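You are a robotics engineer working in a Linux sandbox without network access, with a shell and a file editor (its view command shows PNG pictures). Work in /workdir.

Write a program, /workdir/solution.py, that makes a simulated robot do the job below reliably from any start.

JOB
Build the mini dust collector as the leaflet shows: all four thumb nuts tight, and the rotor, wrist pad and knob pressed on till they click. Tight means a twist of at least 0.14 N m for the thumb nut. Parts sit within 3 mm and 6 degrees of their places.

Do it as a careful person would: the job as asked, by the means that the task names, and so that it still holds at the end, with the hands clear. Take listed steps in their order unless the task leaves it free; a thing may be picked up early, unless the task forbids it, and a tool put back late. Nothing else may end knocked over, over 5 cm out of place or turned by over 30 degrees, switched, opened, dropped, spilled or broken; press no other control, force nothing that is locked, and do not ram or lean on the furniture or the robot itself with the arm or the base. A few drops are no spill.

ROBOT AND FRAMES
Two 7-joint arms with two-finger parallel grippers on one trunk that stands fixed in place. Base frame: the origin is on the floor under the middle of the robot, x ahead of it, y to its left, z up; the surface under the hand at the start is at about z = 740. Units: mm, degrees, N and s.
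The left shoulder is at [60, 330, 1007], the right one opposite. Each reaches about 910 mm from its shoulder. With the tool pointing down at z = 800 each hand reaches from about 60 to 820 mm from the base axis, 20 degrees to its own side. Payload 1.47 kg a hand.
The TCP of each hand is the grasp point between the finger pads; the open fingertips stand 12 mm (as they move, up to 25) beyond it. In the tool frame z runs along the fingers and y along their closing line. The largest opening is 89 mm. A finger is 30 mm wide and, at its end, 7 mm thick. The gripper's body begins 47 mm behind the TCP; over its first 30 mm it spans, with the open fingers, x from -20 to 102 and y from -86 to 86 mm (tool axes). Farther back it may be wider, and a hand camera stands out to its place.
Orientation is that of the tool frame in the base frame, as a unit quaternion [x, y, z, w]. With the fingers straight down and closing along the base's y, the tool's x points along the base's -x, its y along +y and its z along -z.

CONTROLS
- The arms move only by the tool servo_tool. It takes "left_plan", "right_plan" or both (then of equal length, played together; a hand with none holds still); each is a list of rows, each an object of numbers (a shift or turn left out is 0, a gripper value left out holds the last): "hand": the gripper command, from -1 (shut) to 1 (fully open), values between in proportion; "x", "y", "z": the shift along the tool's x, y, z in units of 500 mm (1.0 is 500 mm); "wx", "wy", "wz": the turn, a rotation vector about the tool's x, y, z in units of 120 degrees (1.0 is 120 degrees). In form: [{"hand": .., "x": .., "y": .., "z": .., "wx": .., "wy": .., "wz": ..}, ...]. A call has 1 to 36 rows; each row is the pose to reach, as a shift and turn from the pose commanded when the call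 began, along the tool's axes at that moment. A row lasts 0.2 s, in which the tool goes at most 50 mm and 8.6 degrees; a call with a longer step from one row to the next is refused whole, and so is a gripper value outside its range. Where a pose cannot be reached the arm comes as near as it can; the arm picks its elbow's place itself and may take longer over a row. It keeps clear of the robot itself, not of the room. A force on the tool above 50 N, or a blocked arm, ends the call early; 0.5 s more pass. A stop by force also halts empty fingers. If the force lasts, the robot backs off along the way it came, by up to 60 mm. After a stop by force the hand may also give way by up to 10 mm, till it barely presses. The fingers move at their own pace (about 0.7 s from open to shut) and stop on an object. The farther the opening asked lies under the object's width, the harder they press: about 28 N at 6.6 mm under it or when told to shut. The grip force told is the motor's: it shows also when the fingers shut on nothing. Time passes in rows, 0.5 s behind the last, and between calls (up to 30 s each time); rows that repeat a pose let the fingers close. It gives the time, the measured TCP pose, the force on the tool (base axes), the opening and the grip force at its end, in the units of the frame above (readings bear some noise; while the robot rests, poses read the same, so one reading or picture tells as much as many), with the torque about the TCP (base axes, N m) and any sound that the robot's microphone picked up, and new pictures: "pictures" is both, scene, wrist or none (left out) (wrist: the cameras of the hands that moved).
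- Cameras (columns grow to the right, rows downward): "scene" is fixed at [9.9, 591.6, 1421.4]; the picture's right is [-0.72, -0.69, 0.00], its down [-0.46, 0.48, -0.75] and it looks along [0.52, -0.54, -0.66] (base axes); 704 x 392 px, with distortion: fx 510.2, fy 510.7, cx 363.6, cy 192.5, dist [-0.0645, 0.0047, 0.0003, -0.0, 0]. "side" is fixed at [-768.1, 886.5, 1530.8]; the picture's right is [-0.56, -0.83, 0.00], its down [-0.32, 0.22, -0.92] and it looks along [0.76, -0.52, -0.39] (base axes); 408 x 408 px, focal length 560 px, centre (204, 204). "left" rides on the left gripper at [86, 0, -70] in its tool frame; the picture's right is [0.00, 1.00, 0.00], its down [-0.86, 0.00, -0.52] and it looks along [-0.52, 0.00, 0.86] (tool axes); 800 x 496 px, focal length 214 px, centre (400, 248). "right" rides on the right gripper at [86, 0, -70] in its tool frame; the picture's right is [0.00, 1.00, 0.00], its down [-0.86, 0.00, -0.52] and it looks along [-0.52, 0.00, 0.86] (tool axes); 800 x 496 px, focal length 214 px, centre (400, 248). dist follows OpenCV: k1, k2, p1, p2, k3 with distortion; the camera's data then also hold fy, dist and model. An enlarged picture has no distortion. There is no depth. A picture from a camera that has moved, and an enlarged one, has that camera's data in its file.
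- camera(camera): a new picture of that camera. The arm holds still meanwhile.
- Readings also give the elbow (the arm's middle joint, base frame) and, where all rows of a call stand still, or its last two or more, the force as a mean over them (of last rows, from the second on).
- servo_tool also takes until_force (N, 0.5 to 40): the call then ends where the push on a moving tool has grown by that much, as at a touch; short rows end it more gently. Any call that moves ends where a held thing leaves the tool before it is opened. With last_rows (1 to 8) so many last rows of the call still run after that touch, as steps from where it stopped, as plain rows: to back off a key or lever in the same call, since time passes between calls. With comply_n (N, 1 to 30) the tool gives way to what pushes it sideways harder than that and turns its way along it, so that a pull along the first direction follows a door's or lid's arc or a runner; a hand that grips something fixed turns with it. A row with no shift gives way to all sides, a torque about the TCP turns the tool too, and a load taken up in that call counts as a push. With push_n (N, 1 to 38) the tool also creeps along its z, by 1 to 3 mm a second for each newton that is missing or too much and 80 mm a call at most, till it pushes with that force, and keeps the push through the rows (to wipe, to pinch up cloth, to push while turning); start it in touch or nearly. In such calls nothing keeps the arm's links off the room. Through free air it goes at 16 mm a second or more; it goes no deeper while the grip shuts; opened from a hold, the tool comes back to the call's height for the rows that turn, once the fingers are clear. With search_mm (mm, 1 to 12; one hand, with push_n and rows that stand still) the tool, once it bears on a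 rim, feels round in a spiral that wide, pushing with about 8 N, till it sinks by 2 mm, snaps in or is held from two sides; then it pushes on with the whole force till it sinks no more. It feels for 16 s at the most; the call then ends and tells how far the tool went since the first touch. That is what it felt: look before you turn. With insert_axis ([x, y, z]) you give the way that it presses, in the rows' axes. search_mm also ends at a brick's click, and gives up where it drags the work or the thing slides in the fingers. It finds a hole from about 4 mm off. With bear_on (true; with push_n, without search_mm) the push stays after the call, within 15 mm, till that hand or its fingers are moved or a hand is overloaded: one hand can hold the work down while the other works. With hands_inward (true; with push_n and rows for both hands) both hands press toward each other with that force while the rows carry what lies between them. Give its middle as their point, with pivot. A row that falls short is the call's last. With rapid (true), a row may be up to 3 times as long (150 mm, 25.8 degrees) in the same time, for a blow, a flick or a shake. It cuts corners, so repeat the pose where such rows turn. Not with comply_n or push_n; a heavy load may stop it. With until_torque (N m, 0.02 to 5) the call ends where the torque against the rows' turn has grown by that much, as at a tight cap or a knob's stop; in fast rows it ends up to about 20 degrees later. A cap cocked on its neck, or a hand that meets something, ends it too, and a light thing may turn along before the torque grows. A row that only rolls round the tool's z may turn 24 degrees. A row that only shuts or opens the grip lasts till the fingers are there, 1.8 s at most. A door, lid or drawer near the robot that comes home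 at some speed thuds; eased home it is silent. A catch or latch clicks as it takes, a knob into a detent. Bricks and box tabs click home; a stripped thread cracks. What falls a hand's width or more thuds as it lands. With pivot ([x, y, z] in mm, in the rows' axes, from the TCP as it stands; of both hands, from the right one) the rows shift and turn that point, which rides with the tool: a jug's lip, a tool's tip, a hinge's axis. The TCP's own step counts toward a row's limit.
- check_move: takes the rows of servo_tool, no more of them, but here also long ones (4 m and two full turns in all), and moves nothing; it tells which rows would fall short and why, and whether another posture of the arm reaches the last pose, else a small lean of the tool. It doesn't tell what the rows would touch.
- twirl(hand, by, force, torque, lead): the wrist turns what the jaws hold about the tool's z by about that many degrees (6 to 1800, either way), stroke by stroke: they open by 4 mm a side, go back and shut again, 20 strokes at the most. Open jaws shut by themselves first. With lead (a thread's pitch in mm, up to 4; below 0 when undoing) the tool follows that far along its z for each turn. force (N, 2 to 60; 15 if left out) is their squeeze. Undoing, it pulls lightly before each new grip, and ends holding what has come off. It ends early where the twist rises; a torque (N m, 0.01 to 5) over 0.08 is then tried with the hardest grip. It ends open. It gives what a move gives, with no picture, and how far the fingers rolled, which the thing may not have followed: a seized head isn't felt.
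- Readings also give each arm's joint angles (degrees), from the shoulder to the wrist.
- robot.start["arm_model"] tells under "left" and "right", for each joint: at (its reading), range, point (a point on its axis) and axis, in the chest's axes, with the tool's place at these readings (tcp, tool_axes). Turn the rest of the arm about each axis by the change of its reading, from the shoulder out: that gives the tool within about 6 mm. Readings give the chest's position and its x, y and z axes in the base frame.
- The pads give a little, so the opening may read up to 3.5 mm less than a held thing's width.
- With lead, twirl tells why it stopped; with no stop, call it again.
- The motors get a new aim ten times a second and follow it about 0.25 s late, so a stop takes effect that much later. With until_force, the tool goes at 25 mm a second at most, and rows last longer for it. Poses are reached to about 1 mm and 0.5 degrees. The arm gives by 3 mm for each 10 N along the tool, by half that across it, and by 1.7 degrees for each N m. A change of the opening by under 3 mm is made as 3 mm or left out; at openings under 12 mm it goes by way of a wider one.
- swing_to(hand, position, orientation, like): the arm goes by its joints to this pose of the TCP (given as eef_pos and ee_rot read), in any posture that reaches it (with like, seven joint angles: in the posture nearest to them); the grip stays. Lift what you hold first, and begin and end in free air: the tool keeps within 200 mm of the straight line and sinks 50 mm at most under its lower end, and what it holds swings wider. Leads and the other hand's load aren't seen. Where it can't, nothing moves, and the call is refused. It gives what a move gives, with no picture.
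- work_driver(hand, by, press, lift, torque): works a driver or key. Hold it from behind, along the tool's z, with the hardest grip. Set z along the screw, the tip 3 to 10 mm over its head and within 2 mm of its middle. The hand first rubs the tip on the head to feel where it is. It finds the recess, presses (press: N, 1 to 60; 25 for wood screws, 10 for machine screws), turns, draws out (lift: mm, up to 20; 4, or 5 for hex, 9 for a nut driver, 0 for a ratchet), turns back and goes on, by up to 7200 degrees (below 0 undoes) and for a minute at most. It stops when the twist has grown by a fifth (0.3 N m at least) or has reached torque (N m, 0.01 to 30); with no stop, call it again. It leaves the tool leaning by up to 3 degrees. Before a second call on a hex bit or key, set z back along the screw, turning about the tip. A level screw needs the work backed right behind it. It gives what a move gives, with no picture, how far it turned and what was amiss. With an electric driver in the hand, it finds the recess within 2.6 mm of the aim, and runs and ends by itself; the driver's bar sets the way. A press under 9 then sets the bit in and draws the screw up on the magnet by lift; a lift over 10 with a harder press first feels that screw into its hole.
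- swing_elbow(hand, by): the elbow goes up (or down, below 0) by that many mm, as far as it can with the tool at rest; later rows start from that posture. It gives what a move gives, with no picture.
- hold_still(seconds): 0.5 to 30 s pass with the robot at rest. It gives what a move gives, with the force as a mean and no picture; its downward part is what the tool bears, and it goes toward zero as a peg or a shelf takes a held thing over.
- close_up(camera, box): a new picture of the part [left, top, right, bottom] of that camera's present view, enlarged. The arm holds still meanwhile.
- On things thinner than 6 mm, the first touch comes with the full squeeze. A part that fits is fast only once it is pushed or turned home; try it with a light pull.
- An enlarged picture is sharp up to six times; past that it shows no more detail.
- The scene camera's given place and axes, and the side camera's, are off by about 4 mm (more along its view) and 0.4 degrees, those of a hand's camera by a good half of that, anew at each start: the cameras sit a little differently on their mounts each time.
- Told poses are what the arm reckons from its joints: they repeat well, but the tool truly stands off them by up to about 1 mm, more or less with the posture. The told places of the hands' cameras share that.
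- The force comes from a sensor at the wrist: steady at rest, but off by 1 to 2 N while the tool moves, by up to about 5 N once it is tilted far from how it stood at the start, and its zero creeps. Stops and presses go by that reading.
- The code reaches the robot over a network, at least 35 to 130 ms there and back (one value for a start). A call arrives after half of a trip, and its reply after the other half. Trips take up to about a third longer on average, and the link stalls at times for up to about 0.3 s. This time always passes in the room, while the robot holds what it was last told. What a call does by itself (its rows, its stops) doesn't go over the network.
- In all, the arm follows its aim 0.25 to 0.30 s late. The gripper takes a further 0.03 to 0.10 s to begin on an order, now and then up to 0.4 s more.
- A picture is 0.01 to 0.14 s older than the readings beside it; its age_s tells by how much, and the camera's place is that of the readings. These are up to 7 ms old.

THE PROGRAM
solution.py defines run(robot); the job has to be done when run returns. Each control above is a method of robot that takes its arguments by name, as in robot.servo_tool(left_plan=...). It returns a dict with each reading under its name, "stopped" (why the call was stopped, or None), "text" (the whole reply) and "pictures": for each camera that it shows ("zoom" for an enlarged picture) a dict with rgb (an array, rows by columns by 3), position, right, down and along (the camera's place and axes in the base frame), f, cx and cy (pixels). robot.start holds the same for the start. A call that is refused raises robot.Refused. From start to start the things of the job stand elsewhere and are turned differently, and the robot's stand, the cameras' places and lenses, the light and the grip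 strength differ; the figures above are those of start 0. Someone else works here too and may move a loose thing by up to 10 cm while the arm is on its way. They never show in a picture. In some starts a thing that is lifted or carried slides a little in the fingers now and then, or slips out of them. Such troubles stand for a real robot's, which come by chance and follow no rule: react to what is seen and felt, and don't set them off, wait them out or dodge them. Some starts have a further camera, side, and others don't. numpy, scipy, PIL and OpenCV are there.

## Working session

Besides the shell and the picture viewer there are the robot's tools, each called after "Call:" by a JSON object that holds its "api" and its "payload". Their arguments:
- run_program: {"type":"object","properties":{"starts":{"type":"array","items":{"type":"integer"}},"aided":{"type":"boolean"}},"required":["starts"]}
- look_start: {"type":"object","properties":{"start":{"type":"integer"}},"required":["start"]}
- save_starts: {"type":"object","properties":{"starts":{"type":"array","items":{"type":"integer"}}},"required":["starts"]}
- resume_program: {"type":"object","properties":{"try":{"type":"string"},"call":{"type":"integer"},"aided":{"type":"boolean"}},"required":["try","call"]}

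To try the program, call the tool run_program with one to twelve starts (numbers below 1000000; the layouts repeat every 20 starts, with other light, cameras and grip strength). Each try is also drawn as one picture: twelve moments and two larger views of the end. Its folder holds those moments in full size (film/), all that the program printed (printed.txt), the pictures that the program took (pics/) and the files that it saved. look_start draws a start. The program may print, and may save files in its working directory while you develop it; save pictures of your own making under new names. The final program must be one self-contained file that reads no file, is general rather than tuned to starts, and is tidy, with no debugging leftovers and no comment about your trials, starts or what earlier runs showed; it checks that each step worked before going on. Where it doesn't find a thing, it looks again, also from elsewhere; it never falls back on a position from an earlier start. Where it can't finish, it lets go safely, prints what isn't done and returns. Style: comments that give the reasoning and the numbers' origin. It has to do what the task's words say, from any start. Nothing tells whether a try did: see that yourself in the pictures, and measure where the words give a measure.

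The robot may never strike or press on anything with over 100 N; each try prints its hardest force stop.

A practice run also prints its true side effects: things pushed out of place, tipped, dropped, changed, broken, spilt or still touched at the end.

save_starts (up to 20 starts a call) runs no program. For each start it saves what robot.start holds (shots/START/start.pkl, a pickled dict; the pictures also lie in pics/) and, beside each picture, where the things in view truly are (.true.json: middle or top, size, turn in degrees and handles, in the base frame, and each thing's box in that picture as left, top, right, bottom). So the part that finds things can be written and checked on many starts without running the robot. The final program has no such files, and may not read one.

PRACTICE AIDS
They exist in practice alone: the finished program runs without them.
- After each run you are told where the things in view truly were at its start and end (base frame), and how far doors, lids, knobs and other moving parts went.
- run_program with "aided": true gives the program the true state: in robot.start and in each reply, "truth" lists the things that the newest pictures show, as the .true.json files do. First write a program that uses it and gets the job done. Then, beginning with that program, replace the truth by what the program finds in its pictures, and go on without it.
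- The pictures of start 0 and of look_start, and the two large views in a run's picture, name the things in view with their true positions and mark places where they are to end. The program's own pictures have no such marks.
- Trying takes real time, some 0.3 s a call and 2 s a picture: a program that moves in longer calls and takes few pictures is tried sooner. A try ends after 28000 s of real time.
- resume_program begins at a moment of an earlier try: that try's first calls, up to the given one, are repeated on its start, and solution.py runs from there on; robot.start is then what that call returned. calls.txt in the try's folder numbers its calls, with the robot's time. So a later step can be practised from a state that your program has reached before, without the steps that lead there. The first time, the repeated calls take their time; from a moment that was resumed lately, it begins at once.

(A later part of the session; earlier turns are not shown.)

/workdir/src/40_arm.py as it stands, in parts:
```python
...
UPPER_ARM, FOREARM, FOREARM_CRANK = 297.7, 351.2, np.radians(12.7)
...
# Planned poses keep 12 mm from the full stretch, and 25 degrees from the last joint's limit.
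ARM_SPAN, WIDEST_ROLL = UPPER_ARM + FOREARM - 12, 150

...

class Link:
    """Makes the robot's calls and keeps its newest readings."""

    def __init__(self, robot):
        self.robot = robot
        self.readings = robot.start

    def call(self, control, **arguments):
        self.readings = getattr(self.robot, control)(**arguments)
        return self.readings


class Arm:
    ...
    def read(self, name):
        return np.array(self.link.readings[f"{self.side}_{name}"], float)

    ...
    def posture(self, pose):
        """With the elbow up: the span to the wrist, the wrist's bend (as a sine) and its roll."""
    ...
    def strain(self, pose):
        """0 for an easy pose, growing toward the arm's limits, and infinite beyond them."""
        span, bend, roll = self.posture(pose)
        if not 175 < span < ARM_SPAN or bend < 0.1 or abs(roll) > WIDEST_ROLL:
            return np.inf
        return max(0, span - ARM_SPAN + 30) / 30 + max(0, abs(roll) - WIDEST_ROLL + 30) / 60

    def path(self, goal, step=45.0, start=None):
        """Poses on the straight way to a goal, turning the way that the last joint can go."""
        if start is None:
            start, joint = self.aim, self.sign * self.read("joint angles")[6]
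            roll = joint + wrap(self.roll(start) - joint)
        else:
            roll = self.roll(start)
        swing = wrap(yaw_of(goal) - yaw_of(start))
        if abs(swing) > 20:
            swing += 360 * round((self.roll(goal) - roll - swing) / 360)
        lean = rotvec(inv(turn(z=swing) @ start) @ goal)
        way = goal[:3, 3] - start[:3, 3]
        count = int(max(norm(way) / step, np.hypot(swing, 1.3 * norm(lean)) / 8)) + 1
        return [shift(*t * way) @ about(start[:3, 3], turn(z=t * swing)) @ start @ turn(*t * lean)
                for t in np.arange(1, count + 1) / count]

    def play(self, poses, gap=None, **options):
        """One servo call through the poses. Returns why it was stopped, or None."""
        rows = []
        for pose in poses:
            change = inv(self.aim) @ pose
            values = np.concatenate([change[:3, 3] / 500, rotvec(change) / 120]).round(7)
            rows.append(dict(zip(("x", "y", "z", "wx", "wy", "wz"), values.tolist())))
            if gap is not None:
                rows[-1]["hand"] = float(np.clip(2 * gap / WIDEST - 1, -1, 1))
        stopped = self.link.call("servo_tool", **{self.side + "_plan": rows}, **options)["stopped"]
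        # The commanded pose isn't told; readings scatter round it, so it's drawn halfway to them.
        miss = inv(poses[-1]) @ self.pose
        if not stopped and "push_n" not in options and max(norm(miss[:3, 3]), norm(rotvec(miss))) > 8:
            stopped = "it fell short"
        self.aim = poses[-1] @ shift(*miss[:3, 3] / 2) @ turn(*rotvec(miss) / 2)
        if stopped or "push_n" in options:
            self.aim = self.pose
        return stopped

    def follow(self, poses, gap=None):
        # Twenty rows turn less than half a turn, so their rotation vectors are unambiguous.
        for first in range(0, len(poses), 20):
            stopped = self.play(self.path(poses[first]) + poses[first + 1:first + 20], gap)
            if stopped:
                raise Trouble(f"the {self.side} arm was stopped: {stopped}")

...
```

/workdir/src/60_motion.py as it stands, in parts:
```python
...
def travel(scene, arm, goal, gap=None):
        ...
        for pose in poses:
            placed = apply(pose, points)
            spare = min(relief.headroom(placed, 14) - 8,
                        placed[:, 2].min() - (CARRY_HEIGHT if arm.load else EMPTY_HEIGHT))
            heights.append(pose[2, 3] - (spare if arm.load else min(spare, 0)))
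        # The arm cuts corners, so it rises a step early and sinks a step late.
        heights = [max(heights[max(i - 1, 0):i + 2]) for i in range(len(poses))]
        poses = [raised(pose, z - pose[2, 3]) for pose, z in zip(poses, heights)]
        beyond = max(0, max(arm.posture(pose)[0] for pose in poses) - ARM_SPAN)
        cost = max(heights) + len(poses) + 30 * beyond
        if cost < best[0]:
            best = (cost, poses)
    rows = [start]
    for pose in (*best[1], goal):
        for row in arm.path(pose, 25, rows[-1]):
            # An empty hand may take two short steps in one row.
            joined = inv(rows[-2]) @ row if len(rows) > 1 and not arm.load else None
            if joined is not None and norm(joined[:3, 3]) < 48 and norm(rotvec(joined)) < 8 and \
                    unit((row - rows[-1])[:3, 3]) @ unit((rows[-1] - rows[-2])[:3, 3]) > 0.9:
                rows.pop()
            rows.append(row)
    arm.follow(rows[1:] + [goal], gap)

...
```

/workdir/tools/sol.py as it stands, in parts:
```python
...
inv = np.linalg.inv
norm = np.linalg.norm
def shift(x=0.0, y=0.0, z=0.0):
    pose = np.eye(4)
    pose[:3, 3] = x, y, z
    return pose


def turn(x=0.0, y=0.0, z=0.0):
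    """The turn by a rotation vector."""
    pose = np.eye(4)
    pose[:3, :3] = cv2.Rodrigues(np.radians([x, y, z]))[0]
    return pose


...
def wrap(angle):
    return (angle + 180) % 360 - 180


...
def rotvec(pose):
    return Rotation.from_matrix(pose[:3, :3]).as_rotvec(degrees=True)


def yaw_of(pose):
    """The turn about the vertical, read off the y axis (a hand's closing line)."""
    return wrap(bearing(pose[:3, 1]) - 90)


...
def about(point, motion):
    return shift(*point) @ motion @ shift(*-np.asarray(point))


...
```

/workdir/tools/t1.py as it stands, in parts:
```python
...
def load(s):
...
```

```bash
cd /workdir && cat src/ex3.py tools/calls.py tools/fake.py tools/t1.py tools/lay.py tools/tab.py tools/mont.py tools/build.sh; ls runs
```

```text
def lift(a,z):
    p=a.aim.copy(); p[2,3]=z; a.move(p)
def travel(a,goal,z=860,gap=None):
    if a.aim[2,3]<z: lift(a,z)
    g=goal.copy(); g[2,3]=max(z,g[2,3]); a.move(g,gap=gap)
    if g[2,3]>goal[2,3]: a.move(goal)
def pair(a,kind,P,yaw,h,rad,d=50,slack=(3,3,2,1,1,2),z=860):
    sh=SHAPES[kind]; c=apply(P,sh.middle); vs=[]
    for s in(-1,1):
        g=down((*c[:2],c[2]+h),yaw)@shift(-30,s*d,0)
        travel(a,g,z,WIDEST) if s<0 else a.move(g)
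        vs.append(a.look(c,rad))
    big=sh.radius>42
    sc,Q=search_pose(sh,P,vs,grid(steps(4.5,1.5),steps(4.5,1.5),[0]),1.5,steps(3,1.5) if big else(0,))
    Q,s=fit_pose(sh,Q,vs,slack); say('FIT',kind,Q[:3,3],'vs truth',Q[:3,3]-P[:3,3],round(yaw_of(Q),2),round(tilt_of(Q),2),round(sc,2),round(s,2))
    return Q
def held(a,kind,G,rad):
    sh=SHAPES[kind]; P=a.pose@G; v=a.look(apply(P,sh.middle),rad); P=v.tool@G
    Q,s=fit_pose(sh,P,[v],(1,1,.7,1,1,1)); H=inv(v.tool)@Q
    say('HELD',kind,H[:3,3],'change',H[:3,3]-G[:3,3],rotvec(inv(G)@H),round(s,2)); return H
def touch(a,dz,f,step=2):
    return a.play(a.path(shift(z=-dz)@a.aim,step),until_force=f)
def settle(a,goal):
    for k in range(3):
        e=(a.pose-goal)[:3,3]
        if norm(e[:2])<0.35: break
        a.aim=a.pose; a.play([shift(z=2)@goal,goal,goal])
    a.aim=a.pose; say('settled',(a.pose-goal)[:3,3])
def pick(a,kind,P,yaw,tip,w,shut=0,z=860,xy=(0,0),rad=None):
    g=down(apply(P,(*xy,tip+fingertip(w))),yaw); travel(a,shift(z=20)@g,z,w+12); a.aim=a.pose; a.play(a.path(g,4)+[g],until_force=5)
    a.grip(shut); H=inv(a.pose)@P; lift(a,z); H=held(a,kind,H,SHAPES[kind].radius*1.3); return H
def bring(a,H,S,z=860):
    g=S@inv(H); g=down(g[:3,3],yaw_of(g)); g=shift(*(S[:3,3]-(g@H)[:3,3]))@g; travel(a,g,z); settle(a,g)
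def check(a,kind,S,B):
    sh=SHAPES[kind];v=a.look(apply(S,sh.middle),sh.radius*1.4)
    sc,Q=search_pose(sh,S,[v],grid([0],[0],steps(8,.5)),.5); Q,s=fit_pose(sh,Q,[v],(.2,.2,3,.5,.5,1)); say('CHECK',kind,apply(inv(B),Q[:3,3]),round(s,2)); return apply(inv(B),Q[:3,3])[2]
def near(y,want,per): return y+round((want-y)/per)*per
def explore(robot):
    T=true_poses(robot.start['truth']); L=Link(robot); a=Arm(L,'left'); b=Arm(L,'right')
    b.move(down((300,-450,1000),-90)); say('cal',b.calibrate())
    a.move(down((420,200,900),90)); say('cal',a.calibrate())
    B=level(pair(a,'base',T['base'][0],40,110,110,70)); by=yaw_of(B); y=by+180
    for i,D in enumerate(T['damper']):
        D=level(pair(a,'damper',D,90,70,30)); H=pick(a,'damper',D,135,2,16,13,830); H[1,3]=0; H[:3,:3]=turn(y=180)[:3,:3]
        S=B@shift(*STUDS[i],STUD_TOP+4)@turn(z=180); bring(a,H,S,840)
        touch(a,50,8,2); a.grip(26); lift(a,830); check(a,'damper',B@shift(*STUDS[i],12),B)
    P=level(pair(a,'frame',T['frame'][0],90,80,70)); g=near(yaw_of(P),90,90); P=P@turn(z=g-yaw_of(P)); H=pick(a,'frame',P,g,5,24)
    bring(a,H,B@shift(0,22,STUD_TOP+4)@turn(z=180),850); touch(a,40,5,2); a.grip(36); lift(a,850); check(a,'frame',B@shift(0,22,24),B)
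    for i,N in enumerate(T['nut']):
        N=level(pair(a,'nut',N,90,70,30)); H=pick(a,'nut',N,135,5,22,0,830); H[:3,:3]=turn(y=180)[:3,:3]
        S=B@shift(*STUDS[i],STUD_TOP+4)@turn(z=180); bring(a,H,S,840); touch(a,12,3,1); say('nut foot',apply(inv(B)@a.pose@H,(0,0,0)))
        if i==0:
            r=L.call('twirl',hand='left',by=1800,lead=1,torque=0.2); a.aim=a.pose; check(a,'nut',B@shift(*STUDS[i],46),B)
            r=L.call('twirl',hand='left',by=1800,lead=1,torque=0.2); a.aim=a.pose; check(a,'nut',B@shift(*STUDS[i],46),B)
        else:
            a.grip(32); home=down(a.aim[:3,3],a.outward(a.aim[:3,3])+180+120); a.move(home)
            for k in range(16):
                a.grip(0)
                st=a.play([a.aim@turn(z=t) for t in np.arange(1,11)*23.9],until_torque=0.07)
                if st: break
                a.grip(32); a.play([a.aim@turn(z=-t) for t in np.arange(1,11)*23.9]); home=shift(z=-0.66)@home; a.play([home])
                if k%4==0: check(a,'nut',B@shift(*STUDS[i],46),B)
            L.call('hold_still',seconds=1); a.grip(32); L.call('hold_still',seconds=1); check(a,'nut',B@shift(*STUDS[i],46),B); a.move(home); a.grip(0); L.call('hold_still',seconds=1)
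            for k in range(10):
                a.play([a.aim@turn(z=t) for t in (3,6,9,9,9,9)],**({'push_n':10} if i>1 else {}))
                if abs(a.read('ft_torque')[2])>(0.25 if i<3 else 0.6): break
            a.grip(32)
        lift(a,860); B2=level(pair(a,'base',B,40,110,110,70)); B=B2
    P=level(pair(a,'rotor',T['rotor'][0],90,80,60)); H=pick(a,'rotor',P,90,16.5,34); H[:3,:3]=turn(y=180)[:3,:3]
    bring(a,H,B@shift(0,22,48)@turn(z=180),860)
    def press(a,H,B):
        for f in (3,8,8,8,8):
            touch(a,25,f,1); say('foot',apply(inv(B)@a.pose@H,(0,0,0)))
        for f in (20,30,38):
            a.play([a.aim]*10,push_n=f); say('foot',apply(inv(B)@a.pose@H,(0,0,0)))
    press(a,H,B); a.grip(46); lift(a,850); check(a,'rotor',B@shift(0,22,28),B)
    travel(a,down((400,400,900),90))
    C=level(pair(b,'cover',T['cover'][0],-40,150,130,70,z=930)); g=near(yaw_of(C),-90,180); H=pick(b,'cover',C,g,57,57.5,0,930,(0,-63.75))
    bring(b,H,B@shift(0,0,65),930); touch(b,30,6,4); touch(b,35,6,2); say('foot',apply(inv(B)@b.pose@H,(0,0,0))); b.grip(70); lift(b,900)
    C=level(pair(b,'cover',B@shift(z=8),-40,150,130,70,z=900))
    for n,tip,w,zz in(('filter',4,12,75),('grille',5,12,75)):
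        P=level(pair(b,n,T[n][0],-70,100,85,z=900)); g=near(yaw_of(P)+90,0,180); P=P@turn(z=g-90-yaw_of(P)); H=pick(b,n,P,g,tip,w,0,880)
        bring(b,H,C@shift(0,22,zz),880); touch(b,25,5,1); say('foot',apply(inv(C)@b.pose@H,(0,0,0))); b.grip(24); lift(b,900); check(b,n,C@shift(0,22,60 if n=='filter' else 68),C)
    travel(b,down((300,-450,950),-90))
    for n,tip,w,xy in(('knob',3,24,(48,-64)),('pad',3,30,(-18,-64))):
        P=level(pair(a,n,T[n][0],90,80,60,z=880)); g=near(yaw_of(P),90,180) if n=='pad' else 170; P=P@turn(z=g-yaw_of(P)); H=pick(a,n,P,g,tip,w,0,880)
        bring(a,H,C@shift(*xy,84)@turn(z=180),880); a.look(apply(C,(*xy,80)),40); press(a,H,C); a.grip(w+12); lift(a,880); check(a,n,C@shift(*xy,72),C)
import pickle,glob,cv2,numpy as np,os,re
def folder(r):
    r=str(r); g=[r] if os.path.isdir(r) else sorted(glob.glob(f'/workdir/runs/*_start{r}')) if '_' not in r else glob.glob(f'/workdir/runs/*{r.split("_")[0]}_start{r.split("_")[1]}'); return g[-1]
def calls(r):
    d=folder(r);f=open(d+'/calls.pkl','rb');L=[]
    try:
        while 1: L.append(pickle.load(f))
    except (EOFError,pickle.UnpicklingError): pass
    fs=sorted(glob.glob(d+'/pics/*.png'),key=lambda p:int(os.path.basename(p).split('_')[0]))
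    q={}
    for p in fs: q.setdefault(os.path.basename(p)[:-4].split('_')[1],[]).append(p)
    for n,kw,r in L:
        if isinstance(r,dict):
            for c,p in r['pictures'].items(): p['file']=q[c].pop(0) if q.get(c) else None
    return L
def pic(p):
    p=dict(p);p['rgb']=cv2.imread(p['file'])[...,::-1].copy()
    if int(p['rgb'].sum(dtype=np.int64))!=p['sum']: print('picture differs',p['file'])
    return p
"""kinematic stand-in for the robot: checks rows, no physics"""
import sys,pickle,numpy as np,os,time
sys.path.insert(0,'/workdir/tools')
from lay import truth
from scipy.spatial.transform import Rotation as R
class Fake:
    class Refused(Exception): pass
    def __init__(s,n):
        s.start=pickle.load(open(f'/workdir/shots/{n}/start.pkl','rb'));s.start['truth']=truth(n);s.r={k:v for k,v in s.start.items() if k!='pictures'};s.r['pictures']={}
    def servo_tool(s,**kw):
        h='left' if 'left_plan' in kw else 'right';rows=kw[h+'_plan'];assert len(rows)<=36
        p0=np.array(s.r[h+'_eef_pos']);R0=R.from_quat(s.r[h+'_ee_rot']);p,Q=p0,R0;q=list(s.r[h+'_joint angles']);sg=1 if h=='left' else -1
        for w in rows:
            p1=p0+R0.apply([w[k]*500 for k in'xyz']);Q1=R0*R.from_rotvec([w['w'+k]*120 for k in'xyz'],degrees=True);d=(Q.inv()*Q1).as_rotvec(degrees=True)
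            if np.linalg.norm(p1-p)>50 or np.linalg.norm(d)>(24 if np.linalg.norm(p1-p)+np.linalg.norm(d[:2])<1e-3 else 8.6): raise s.Refused(f'step {p1-p} {d}')
            p,Q=p1,Q1
            if 'hand' in w: s.r[h+'_finger_gap']=(w['hand']+1)*44.4
            o=Q.inv().apply((p-[60,330*sg,0])*[1,1,0]);a=sg*np.degrees(np.arctan2(o[1],o[0]));q[6]+=(a-q[6]+180)%360-180
            if abs(q[6])>178: print('q7',q[6])
        s.r=dict(s.r);s.r.update({h+'_eef_pos':list(p.round(2)),h+'_ee_rot':list(Q.as_quat()),h+'_joint angles':q,'time_s':round(s.r['time_s']+.6+.2*len(rows),1)});return s.r
    def camera(s,camera): return {'pictures':{camera:s.start['pictures'][camera]}}
    def close_up(s,camera,box): return {'pictures':{'zoom':s.start['pictures'][camera]}}
    def swing_to(s,**k): return s.r
if __name__=='__main__':
    os.chdir('/tmp');g={};exec(open('/workdir/solution.py').read(),g);g['mount_from_fingers']=lambda v:(g['TOLD_MOUNT'],1)
    for n in sys.argv[1:]:
        t=time.time();f=Fake(int(n));g['run'](f);print(n,f.r['time_s'],round(time.time()-t,1))
import sys,pickle,time
from sol import *
np.set_printoptions(precision=2,suppress=True,linewidth=200)
NAME={'base':'collector base','cover':'collector cover','frame':'fan frame','grille':'grille','filter':'pleated filter','rotor':'fan rotor','knob':'speed knob','nut':'thumb nut','damper':'rubber damper','pad':'wrist pad'}
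B=pickle.load(open('/workdir/pics/ba5.pkl','rb'))
def load(s):
    L=pickle.load(open(f'/workdir/runs/006_start{s}/log.pkl','rb'));tr={}
    for t in L[-1]['truth']: tr.setdefault(t['name'],[]).append(t)
    M={}
    for h in('left','right'):
        vs=[FingerView(e['pic'],e['read'][h+'_finger_gap']) for e in L[:-1] if e['cam']==h and e['name'] in('fing45','fing88.8')]
        M[h],sh=mount_from_fingers(vs)
        if __name__=='__main__': print(s,h,round(sh,2),M[h][:3,3]-TOLD_MOUNT[:3,3]-[B[f'{s}{h}.p{i}'] for i in range(3)],rotvec(inv(TOLD_MOUNT)@M[h])-[B[f'{s}{h}.w{i}'] for i in range(3)])
    V={}
    for e in L[:-1]: V.setdefault(e['name'].split()[-1],[]).append(View(e['pic'],M[e['cam']],e['read'][e['cam']+'_finger_gap']))
    return V,tr
def overlay(v,shape,pose,g=.7):
    im=(255*(v.rgb[...,::-1]/255.)**g).astype(np.uint8);p,n=v.edges(shape,pose);uv=v.project(p)
    if len(p):
      for a,e in zip(uv,v.nearest_edges(uv,n,3)): cv2.circle(im,tuple(int(x) for x in np.round(a*8)),11,(0,255,0) if abs(e)<1.5 else (0,0,255),-1,cv2.LINE_AA,3)
    return im
if __name__=='__main__':
  rng=np.random.default_rng(0)
  for s in(1,3,4,7,11,14,15,19):
    V,tr=load(s);o=[]
    for k,n in NAME.items():
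        t=tr[n][0];t0=time.time()
        if t['tilt']: continue
        P=shift(*t['centre'][:2],t['foot_top_z'][0])@turn(z=t['yaw']);vs=V[k][:2];big=k in('base','cover','frame','grille','filter','pad')
        Q=shift(*rng.uniform(-4,4,2))@P@turn(z=rng.uniform(-3,3))
        sc,Q=search_pose(SHAPES[k],Q,vs,grid(steps(6,1.5),steps(6,1.5),[0]),1.5,steps(4.5,1.5) if big else(0,))
        Q,sh=fit_pose(SHAPES[k],Q,vs,[3,3,2,2,2,2])
        o.append(f"{k} {sc:.2f} {sh:.2f} {Q[:3,3]-P[:3,3]} t{tilt_of(Q):.1f}"+(f" y{wrap(yaw_of(Q)-t['yaw']):.1f}" if big else ''))
    print(' | '.join(o))
import pickle,json,glob,cv2,numpy as np,sys
def truth(s):
    th={}
    for f in glob.glob(f'/workdir/shots/{s}/pics/*.true.json'):
        for t in json.load(open(f))['things']: th[(t['name'],tuple(t['centre']))]=t
    return list(th.values())
if __name__=='__main__':
  cells=[]
  for s in range(20):
    d=pickle.load(open(f'/workdir/shots/{s}/start.pkl','rb'));k=2.6
    X,Y=np.meshgrid(np.arange(1000,200,-k),np.arange(560,-700,-k),indexing='ij');P=np.stack([X,Y,X*0+743],-1)
    im=None
    for c in('scene',):
        p=d['pictures'][c];C=np.array([p['right'],p['down'],p['along']]);q=(P-p['position'])@C.T;u=q[...,:2]/q[...,2:];r2=(u**2).sum(-1,keepdims=True);D=p.get('dist',[0,0])
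        u=u*(1+D[0]*r2+D[1]*r2**2)*p['f']+[p['cx'],p['cy']];im=cv2.remap(np.asarray(p['rgb'])[...,::-1].copy(),u.astype('f'),None,cv2.INTER_LINEAR)
    px=lambda x,y:(int((560-y)/k),int((1000-x)/k))
    for y in(330,-330): cv2.circle(im,px(60,y),int(695/k),(0,255,0) if y>0 else (0,0,255),1)
    T=truth(s)
    for t in T: cv2.circle(im,px(*t['centre'][:2]),2,(0,255,255),-1)
    b=[t for t in T if t['name']=='collector base'][0];a=np.radians(b['yaw']);R=np.array([[np.cos(a),-np.sin(a)],[np.sin(a),np.cos(a)]])
    S=np.array([[x,y] for x in(-41,41) for y in(-19,63)])@R.T+b['centre'][:2]
    o=[]
    for y in(330,-330):
        dd=[np.linalg.norm(S-R[:,1]*m-[60,y],axis=1).max() for m in range(400)];o+=[int(dd[0]),next((m for m in range(400) if dd[m]<690),None)]
    far={n:int(max(np.hypot(t['centre'][0]-60,t['centre'][1]-y) for t in T if n in t['name'])) for n,y in(('nut',330),('knob',330),('pad',330),('frame',330),('grille',-330),('cover',-330)) if any(n in t['name'] for t in T)}
    print(s,b['centre'][:2],b['yaw'],'L',o[:2],'R',o[2:],far)
    cv2.putText(im,str(s),(5,20),0,.7,(0,255,255),2);cells.append(im)
  cv2.imwrite('/workdir/pics/a.png',np.vstack([np.hstack(cells[i:i+4]) for i in range(0,20,4)]))
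import json,pickle,glob,sys
for s in map(int,sys.argv[1:]):
    d=pickle.load(open(f'shots/{s}/start.pkl','rb'))
    th={}
    for f in glob.glob(f'shots/{s}/pics/*.true.json'):
        for t in json.load(open(f))['things']:
            th[(t['name'],tuple(t['centre']))]=t
    print('==',s,list(d['pictures']),d['left_eef_pos'],d['right_eef_pos'],d['chest position'],d['chest axes'][0], d['arm_model']['left']['point'][0],len(th))
    for k in sorted(th):
        t=th[k]; print('   ',t['name'],t['centre'],t['size'],t['yaw'],t['tilt'],t['foot_top_z'],{a:b for a,b in t.items() if a not in('name','centre','size','yaw','tilt','foot_top_z','box')} or '')
import sys,cv2,numpy as np
# mont.py out cols cellw cellh [-r] files...
out,cols,w,h=sys.argv[1],int(sys.argv[2]),int(sys.argv[3]),int(sys.argv[4]); fs=sys.argv[5:]
rot=False
if fs[0]=='-r': rot=True; fs=fs[1:]
cells=[]
for f in fs:
    im=cv2.imread(f)
    if rot: im=im[::-1,::-1]
    s=min(w/im.shape[1],h/im.shape[0]); im=cv2.resize(im,None,fx=s,fy=s,interpolation=cv2.INTER_AREA if s<1 else cv2.INTER_CUBIC)
    c=np.zeros((h,w,3),np.uint8); c[:im.shape[0],:im.shape[1]]=im[:h,:w]
    cv2.putText(c,f.split('/')[-1][:-4],(3,14),0,0.5,(0,255,255),1); cells.append(c)
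while len(cells)%cols: cells.append(cells[0]*0)
cv2.imwrite(out,np.vstack([np.hstack(cells[i:i+cols]) for i in range(0,len(cells),cols)]))
#!/bin/sh
# build.sh [extra files appended for practice]
cd /workdir; cat src/[0-9]*.py "$@" > solution.py; cat src/[0-9]*.py > tools/sol.py
002_start1
003_start0
004_start0
005_start0
006_start1
006_start11
006_start14
006_start15
006_start19
006_start3
006_start4
006_start7
007_start21
007_start41
007_start61
008_start35
008_start55
009_start100
009_start102
009_start103
009_start105
009_start107
009_start108
009_start109
009_start112
009_start113
009_start114
009_start116
009_start117
```

View /workdir/start0/pics/000_scene.png

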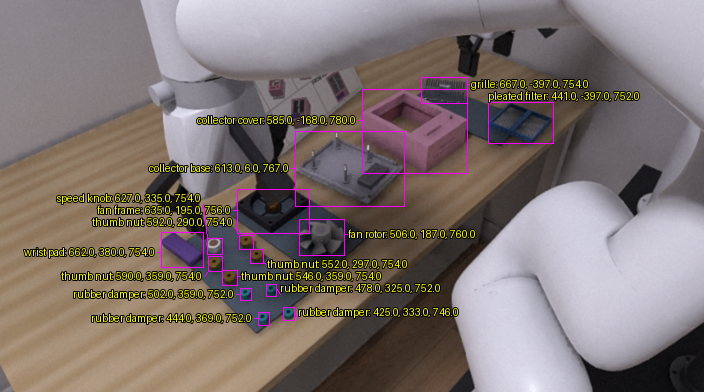

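```bash
cd /workdir && python3 - <<'E'
import re
p='src/40_arm.py';s=open(p).read()
old=s[s.index('    def path(self'):s.index('    def play(self')]
new='''    def path(self, goal, step=45.0, start=None):
        """Poses on the straight way to a goal, turning the way that the last joint can go."""
        if start is None:
            start, joint = self.aim, self.sign * self.read("joint angles")[6]
            roll = joint + wrap(self.roll(start) - joint)
        else:
            roll = self.roll(start)
        swing = wrap(yaw_of(goal) - yaw_of(start))
        return between(start, goal, step, round((self.roll(goal) - roll - swing) / 360))

'''
s=s.replace(old,new)
s=s.replace('''class Link:''','''def between(start, goal, step=45.0, full_turns=0):
    """Poses from a start to a goal, each within a row's reach of the one before."""
    swing = wrap(yaw_of(goal) - yaw_of(start)) + 360 * full_turns
    lean = rotvec(inv(turn(z=swing) @ start) @ goal)
    way = goal[:3, 3] - start[:3, 3]
    count = int(max(norm(way) / step, np.hypot(swing, 1.3 * norm(lean)) / 8)) + 1
    return [shift(*t * way) @ about(start[:3, 3], turn(z=t * swing)) @ start @ turn(*t * lean)
            for t in np.arange(1, count + 1) / count]


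class Link:''')
s=s.replace("self.play(self.path(poses[first]) + poses","self.play(between(self.aim, poses[first]) + poses")
open(p,'w').write(s)
p='src/60_motion.py';s=open(p).read()
s=s.replace("for row in arm.path(pose, 25, rows[-1]):","for row in between(rows[-1], pose, 25):")
open(p,'w').write(s)
p='tools/fake.py';s=open(p).read()
s=s.replace("if abs(q[6])>178: print('q7',q[6])","if abs(q[6])>178 and not getattr(s,'w',0): s.w=1;print('q7',q[6])")
open(p,'w').write(s)
E
sh tools/build.sh src/dev_log.py src/ex4.py && python3 tools/fake.py $(seq 0 19) 2>&1 | tail -30
```

```text
0 103.8 2.5
1 97.6 2.5
2 113.8 2.5
3 106.6 2.5
4 106.0 2.6
q7 -178.64090595508375
5 107.6 2.6
6 114.0 2.6
7 105.8 2.6
8 111.0 2.6
9 113.8 2.7
10 114.6 2.6
11 98.2 2.5
12 108.6 2.5
13 108.2 2.6
14 97.6 2.6
15 108.8 3.0
16 114.8 3.0
17 118.4 3.0
18 104.0 3.0
19 105.8 3.0
```

```bash
cd /workdir && python3 tools/fake.py 5 2>&1 | tail -3; grep -n -B4 -A2 -E "q-?1[6-9][0-9]" /tmp/log.txt | cut -c1-110 | head -50
```

```text
q7 -178.64090595508375
5 107.6 3.1
```

```bash
cd /workdir && python3 - <<'E'
p='src/60_motion.py';s=open(p).read()
s=s.replace('''        beyond = max(0, max(arm.posture(pose)[0] for pose in poses) - ARM_SPAN)
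''','''        span, _, roll = np.array([arm.posture(pose) for pose in poses]).T
        beyond = max(0, span.max() - ARM_SPAN, ARM_FOLD - span.min(), abs(roll).max() - WIDEST_ROLL)
''')
open(p,'w').write(s)
p='src/40_arm.py';s=open(p).read()
s=s.replace("ARM_SPAN, WIDEST_ROLL = UPPER_ARM + FOREARM - 12, 150","ARM_FOLD, ARM_SPAN, WIDEST_ROLL = 175, UPPER_ARM + FOREARM - 12, 150").replace("not 175 < span","not ARM_FOLD < span")
open(p,'w').write(s)
E
sh tools/build.sh src/dev_log.py src/ex4.py && python3 tools/fake.py $(seq 0 19) 2>&1 | tail -30 | tr '\n' ';'
```

```text
0 103.8 2.9;1 97.6 3.0;2 113.8 3.0;3 106.6 3.0;4 106.0 3.0;q7 -178.64090595508375;5 107.6 3.0;6 114.0 3.0;7 105.8 2.7;8 111.0 2.5;9 113.8 2.6;10 114.6 2.6;11 98.2 2.5;12 108.6 2.5;13 108.2 2.6;14 97.6 2.5;15 108.8 2.7;16 114.8 2.9;17 118.4 3.0;18 104.0 2.9;19 105.8 2.8;
```

```bash
cd /workdir && sed -i "s/print('q7',q\[6\])/print('q7',q[6],h,s.r['time_s'],p)/" tools/fake.py && python3 tools/fake.py 5 2>&1 | tail -3; head -12 /tmp/log.txt | cut -c1-100; python3 - <<'E'
import pickle
for s in range(20):
    d=pickle.load(open(f'/workdir/shots/{s}/start.pkl','rb'));print(s,d['left_eef_pos'],d['left_joint angles'],d['right_eef_pos'],d['right_joint angles'])
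E
```

```text
q7 -178.64090595508375 left 0.0 [ 426.7  321.3 1019.3]
5 107.6 2.6
#1 4.6s l n20 p [np.float64(381.89), np.float64(380.94), np.float64(1010.83)] y150.1 t0.0 q-39 F [0.
#2 9.2s l n20 p [np.float64(334.72), np.float64(443.72), np.float64(1001.41)] y-51.8 t0.0 q106 F [0.
#3 10.6s l n4 p [np.float64(330.0), np.float64(450.0), np.float64(1000.0)] y-36.0 t0.0 q120 F [0.0, 
#4 11.6s l n2 g89 p [np.float64(330.0), np.float64(450.0), np.float64(1000.0)] y-36.0 t0.0 q120 F [0
#5 close_up left [260, 262, 540, 436]
#6 12.6s l n2 g45 p [np.float64(330.0), np.float64(450.0), np.float64(1000.0)] y-36.0 t0.0 q120 F [0
#7 close_up left [260, 262, 540, 436]
#8 13.6s l n2 g18 p [np.float64(330.0), np.float64(450.0), np.float64(1000.0)] y-36.0 t0.0 q120 F [0
#9 close_up left [260, 262, 540, 436]
cal 1
#10 18.2s r n20 p [np.float64(393.05), np.float64(-270.67), np.float64(1018.57)] y-150.0 t0.0 q-20 F
#11 22.8s r n20 p [np.float64(335.73), np.float64(-433.7), np.float64(1002.42)] y51.9 t0.0 q108 F [0
0 [414.0, 389.3, 1030.7] [-51.1, -29.0, 33.7, 128.7, 16.0, 76.5, 155.3] [384.1, -75.5, 1056.1] [43.8, -13.1, -5.0, 116.0, -1.2, 77.0, -140.9]
1 [442.2, 473.9, 1089.3] [-55.3, -15.7, 29.5, 110.8, 7.7, 83.1, 152.6] [461.0, -41.4, 991.3] [26.8, 3.8, 9.1, 108.5, -0.6, 67.7, -143.8]
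2 [367.6, 134.0, 1080.8] [61.2, -24.3, -22.7, 119.8, -9.2, 82.9, -138.5] [442.3, -135.4, 1006.4] [53.4, -10.0, -24.7, 120.1, -4.5, 69.0, -149.3]
3 [498.8, 307.5, 1022.5] [75.7, -20.0, -64.0, 115.4, -18.6, 74.4, -161.7] [448.8, -114.1, 1033.9] [36.4, -6.8, -7.0, 113.3, -0.9, 73.3, -150.3]
4 [438.5, 305.5, 1051.4] [68.1, -34.1, -49.3, 121.3, -25.3, 83.2, -152.6] [440.7, -139.9, 1045.9] [83.4, -17.2, -49.8, 114.7, -13.4, 76.9, -142.1]
5 [426.7, 321.3, 1019.3] [53.2, -30.9, -42.2, 128.8, -20.9, 76.0, -159.5] [447.5, -115.8, 1033.1] [37.1, -7.1, -7.7, 113.7, -1.0, 73.3, -150.5]
6 [424.2, 184.8, 1074.4] [38.6, -17.4, -14.3, 116.5, -4.3, 80.4, -154.3] [447.2, -117.9, 1043.8] [42.8, -7.5, -13.2, 112.3, -1.8, 75.1, -149.8]
7 [417.6, 201.1, 1070.9] [85.1, -33.8, -48.8, 117.9, -24.9, 86.2, -136.6] [457.2, -73.9, 1041.3] [27.6, -1.4, 5.1, 106.2, 0.1, 75.2, -147.3]
8 [388.2, 251.0, 1089.4] [59.7, -34.3, -32.8, 121.8, -17.9, 88.1, -148.0] [382.1, -85.4, 1060.9] [45.4, -14.7, -7.2, 116.7, -1.8, 77.9, -141.2]
9 [462.9, 266.5, 1025.2] [34.6, -14.9, -22.9, 121.6, -6.0, 72.3, -165.8] [388.2, -50.1, 1087.9] [36.6, -9.1, 3.5, 106.9, 0.6, 82.2, -140.0]
10 [429.6, 172.5, 1050.0] [39.6, -15.6, -14.4, 118.8, -4.0, 76.3, -153.4] [425.0, -184.1, 1081.3] [82.5, -27.6, -47.3, 114.4, -20.0, 85.3, -139.7]
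11 [490.7, 361.8, 1043.2] [-84.4, -29.4, 65.2, 113.0, 26.8, 81.3, 153.2] [387.7, -54.1, 1050.9] [35.8, -9.9, 3.9, 113.8, 0.7, 76.1, -140.5]
12 [404.5, 225.1, 1053.3] [36.9, -24.3, -16.1, 125.3, -6.7, 78.2, -156.5] [440.9, -140.2, 1058.0] [83.3, -17.2, -49.4, 112.9, -13.0, 78.8, -142.2]
13 [467.7, 438.1, 1036.5] [-64.6, -16.0, 44.2, 117.0, 11.4, 75.0, 155.4] [453.4, -89.0, 1020.4] [26.0, -3.2, 5.3, 111.6, 0.4, 71.6, -148.8]
14 [484.3, 441.6, 1030.2] [-90.7, -22.6, 65.4, 114.1, 21.0, 76.6, 147.9] [454.1, -88.9, 985.4] [27.2, -2.0, 4.1, 116.1, 0.2, 66.0, -148.7]
15 [399.7, 233.6, 1077.1] [36.0, -25.5, -15.7, 122.4, -6.8, 82.3, -157.3] [361.5, -151.3, 1088.0] [58.5, -27.0, -21.2, 120.7, -9.5, 84.7, -139.7]
16 [504.9, 174.6, 982.7] [15.0, -0.3, 4.3, 114.7, 0.0, 65.4, -160.8] [424.1, -185.2, 1016.9] [81.5, -28.0, -49.9, 124.8, -21.8, 75.2, -139.2]
17 [457.8, 245.0, 995.6] [37.1, -14.2, -22.9, 125.9, -5.9, 67.4, -162.9] [453.7, -95.8, 1010.4] [30.5, -3.7, 0.2, 113.9, 0.0, 69.7, -149.2]
18 [419.6, 356.5, 1064.5] [-51.3, -30.2, 36.3, 122.8, 17.4, 82.7, 158.8] [462.7, 8.6, 1008.4] [29.1, 9.7, 11.9, 98.5, -2.1, 72.0, -138.5]
19 [425.0, 183.3, 1047.4] [39.1, -17.3, -14.9, 120.7, -4.5, 76.1, -154.0] [423.0, -187.6, 1017.3] [81.3, -28.4, -49.8, 124.9, -22.1, 75.5, -139.0]
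```

```bash
cd /workdir && ls runs/009_start108/pics | head -50 | tr '\n' ' '; python3 tools/mont.py pics/a.png 2 800 496 $(ls runs/009_start108/pics/*left.png | head -4)
```

```text
000_left.json 000_left.png 000_right.json 000_right.png 000_scene.json 000_scene.png 000_side.json 000_side.png 003_zoom.json 003_zoom.png 006_zoom.json 006_zoom.png 008_zoom.json 008_zoom.png 012_zoom.json 012_zoom.png 014_zoom.json 014_zoom.png 016_zoom.json 016_zoom.png 019_left.json 019_left.png 021_left.json 021_left.png 023_left.json 023_left.png 026_zoom.json 026_zoom.png 028_zoom.json 028_zoom.png 030_zoom.json 030_zoom.png 033_zoom.json 033_zoom.png 035_zoom.json 035_zoom.png 037_zoom.json 037_zoom.png 040_zoom.json 040_zoom.png 042_zoom.json 042_zoom.png 044_zoom.json 044_zoom.png 047_zoom.json 047_zoom.png 049_zoom.json 049_zoom.png 051_zoom.json 051_zoom.png 
```

View /workdir/pics/a.png

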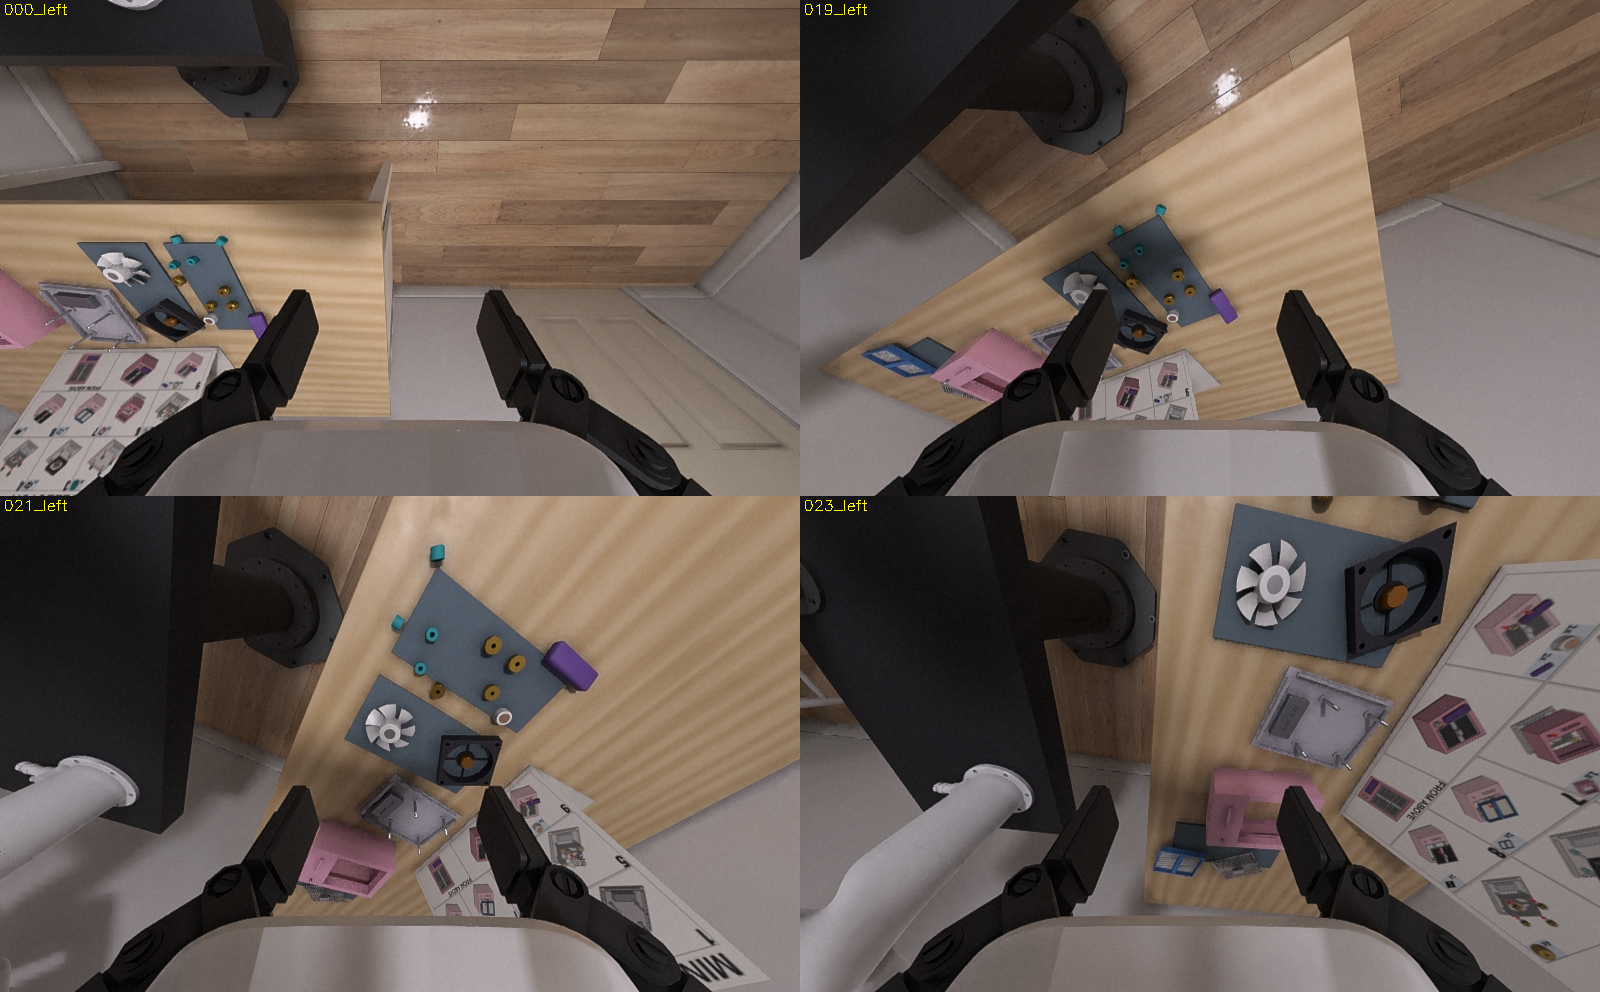

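Call:
{"api": "run_program", "payload": {"starts": [123,137], "aided": true}}

```text
start 123: the program ran to its end; ended at 115 s after 98 calls; force stops 0; side effects: none; picture: runs/010_start123/film.png
truly, at the start (base frame, mm): collector base middle [597.0, -134.0, 767.0], turned -93.0 degrees; rubber damper middle [440.0, 144.0, 752.0], turned -139.0 degrees; rubber damper middle [454.0, 178.0, 752.0], turned 12.0 degrees; rubber damper middle [481.0, 250.0, 746.0], turned -149.0 degrees; rubber damper middle [432.0, 248.0, 747.0], turned -146.0 degrees; fan frame middle [570.0, 57.0, 756.0], turned -9.0 degrees; collector cover middle [602.0, -304.0, 780.0], turned 89.0 degrees; pleated filter middle [487.0, -563.0, 752.0], turned 129.0 degrees; grille middle [622.0, -463.0, 754.0], turned 102.0 degrees; thumb nut middle [546.0, 209.0, 754.0], turned -90.0 degrees; thumb nut middle [546.0, 161.0, 754.0], turned -90.0 degrees; thumb nut middle [590.0, 209.0, 754.0], turned -90.0 degrees; thumb nut middle [590.0, 161.0, 754.0], turned -90.0 degrees; fan rotor middle [456.0, 41.0, 760.0], turned -93.0 degrees; wrist pad middle [690.0, 219.0, 754.0], turned 163.0 degrees; speed knob middle [574.0, 251.0, 751.0], turned 2.0 degrees
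truly, at the end (base frame, mm): collector base middle [597.0, -134.0, 767.0], turned -93.0 degrees; rubber damper middle [440.0, 144.0, 752.0], turned -139.0 degrees; rubber damper middle [454.0, 178.0, 752.0], turned 12.0 degrees; rubber damper middle [481.0, 250.0, 746.0], turned -149.0 degrees; rubber damper middle [432.0, 248.0, 747.0], turned -146.0 degrees; fan frame middle [570.0, 57.0, 756.0], turned -9.0 degrees; collector cover middle [602.0, -304.0, 780.0], turned 89.0 degrees; pleated filter middle [487.0, -563.0, 752.0], turned 129.0 degrees; grille middle [622.0, -463.0, 754.0], turned 102.0 degrees; thumb nut middle [546.0, 209.0, 754.0], turned -90.0 degrees; thumb nut middle [546.0, 161.0, 754.0], turned -90.0 degrees; thumb nut middle [590.0, 209.0, 754.0], turned -90.0 degrees; thumb nut middle [590.0, 161.0, 754.0], turned -90.0 degrees; fan rotor middle [456.0, 41.0, 760.0], turned -93.0 degrees; wrist pad middle [690.0, 219.0, 754.0], turned 163.0 degrees; speed knob middle [574.0, 251.0, 751.0], turned 2.0 degrees

start 137: the program ran to its end; ended at 136 s after 99 calls; force stops 0; side effects: none; picture: runs/010_start137/film.png
truly, at the start (base frame, mm): collector base middle [722.0, -30.0, 767.0], turned -92.0 degrees; rubber damper middle [608.0, 310.0, 752.0], turned -55.0 degrees; rubber damper middle [539.0, 241.0, 752.0], turned -77.0 degrees; rubber damper middle [593.0, 217.0, 747.0], turned -173.0 degrees; rubber damper middle [573.0, 262.0, 752.0], turned 54.0 degrees; fan frame middle [722.0, 130.0, 756.0], turned -90.0 degrees; collector cover middle [670.0, -216.0, 780.0], turned -83.0 degrees; pleated filter middle [559.0, -461.0, 752.0], turned -14.0 degrees; grille middle [734.0, -424.0, 754.0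], turned 69.0 degrees; thumb nut middle [646.0, 309.0, 754.0], turned -90.0 degrees; thumb nut middle [646.0, 261.0, 754.0], turned -90.0 degrees; thumb nut middle [682.0, 315.0, 754.0], turned 5.0 degrees; thumb nut middle [690.0, 261.0, 754.0], turned -90.0 degrees; fan rotor middle [593.0, 130.0, 760.0], turned -90.0 degrees; wrist pad middle [777.0, 342.0, 754.0], turned 99.0 degrees; speed knob middle [720.0, 347.0, 752.0], turned 94.0 degrees
truly, at the end (base frame, mm): collector base middle [722.0, -30.0, 767.0], turned -92.0 degrees; rubber damper middle [608.0, 310.0, 752.0], turned -55.0 degrees; rubber damper middle [539.0, 241.0, 752.0], turned -77.0 degrees; rubber damper middle [593.0, 217.0, 747.0], turned -173.0 degrees; rubber damper middle [573.0, 262.0, 752.0], turned 54.0 degrees; fan frame middle [722.0, 130.0, 756.0], turned -90.0 degrees; collector cover middle [670.0, -216.0, 780.0], turned -83.0 degrees; pleated filter middle [559.0, -461.0, 752.0], turned -14.0 degrees; grille middle [734.0, -424.0, 754.0], turned 69.0 degrees; thumb nut middle [646.0, 309.0, 754.0], turned -90.0 degrees; thumb nut middle [646.0, 261.0, 754.0], turned -90.0 degrees; thumb nut middle [682.0, 315.0, 754.0], turned 5.0 degrees; thumb nut middle [690.0, 261.0, 754.0], turned -90.0 degrees; fan rotor middle [593.0, 130.0, 760.0], turned -90.0 degrees; wrist pad middle [777.0, 342.0, 754.0], turned 99.0 degrees; speed knob middle [720.0, 347.0, 752.0], turned 94.0 degrees
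```

```bash
cd /workdir && tail -4 runs/010_start137/log.txt | cut -c1-200; grep -c . runs/010_start137/log.txt; grep -E "STOP|reach|Trace" runs/010_start1*/log.txt | cut -c1-250| head; python3 tools/mont.py pics/a.png 2 800 496 $(ls runs/010_start137/pics/*{left,right}.png | grep -v 000_ | head -6)
```

```text
#98 134.1s r n9 p [331.0, -450.0, 1000.9] y36.0 t0.2 q110 F [0.2, -0.3, 0.8] T [0.04, 0.04, 0.0] gap 88.7 0.0
#99 135.5s r swing_to position=[330, -450, 1000] orientation=[-0.3094753732925921, 0.9509074578135408, 1.8949901265885262e-17, 5.822628872483498e-17] like=[-24, -20, 0, 130, 0, 70, 120] p [329.9, -449
[-25.0, -36.4, 0.8, 143.7, 0.6, 72.6, 119.4]
real time 121 cpu 4
141
```

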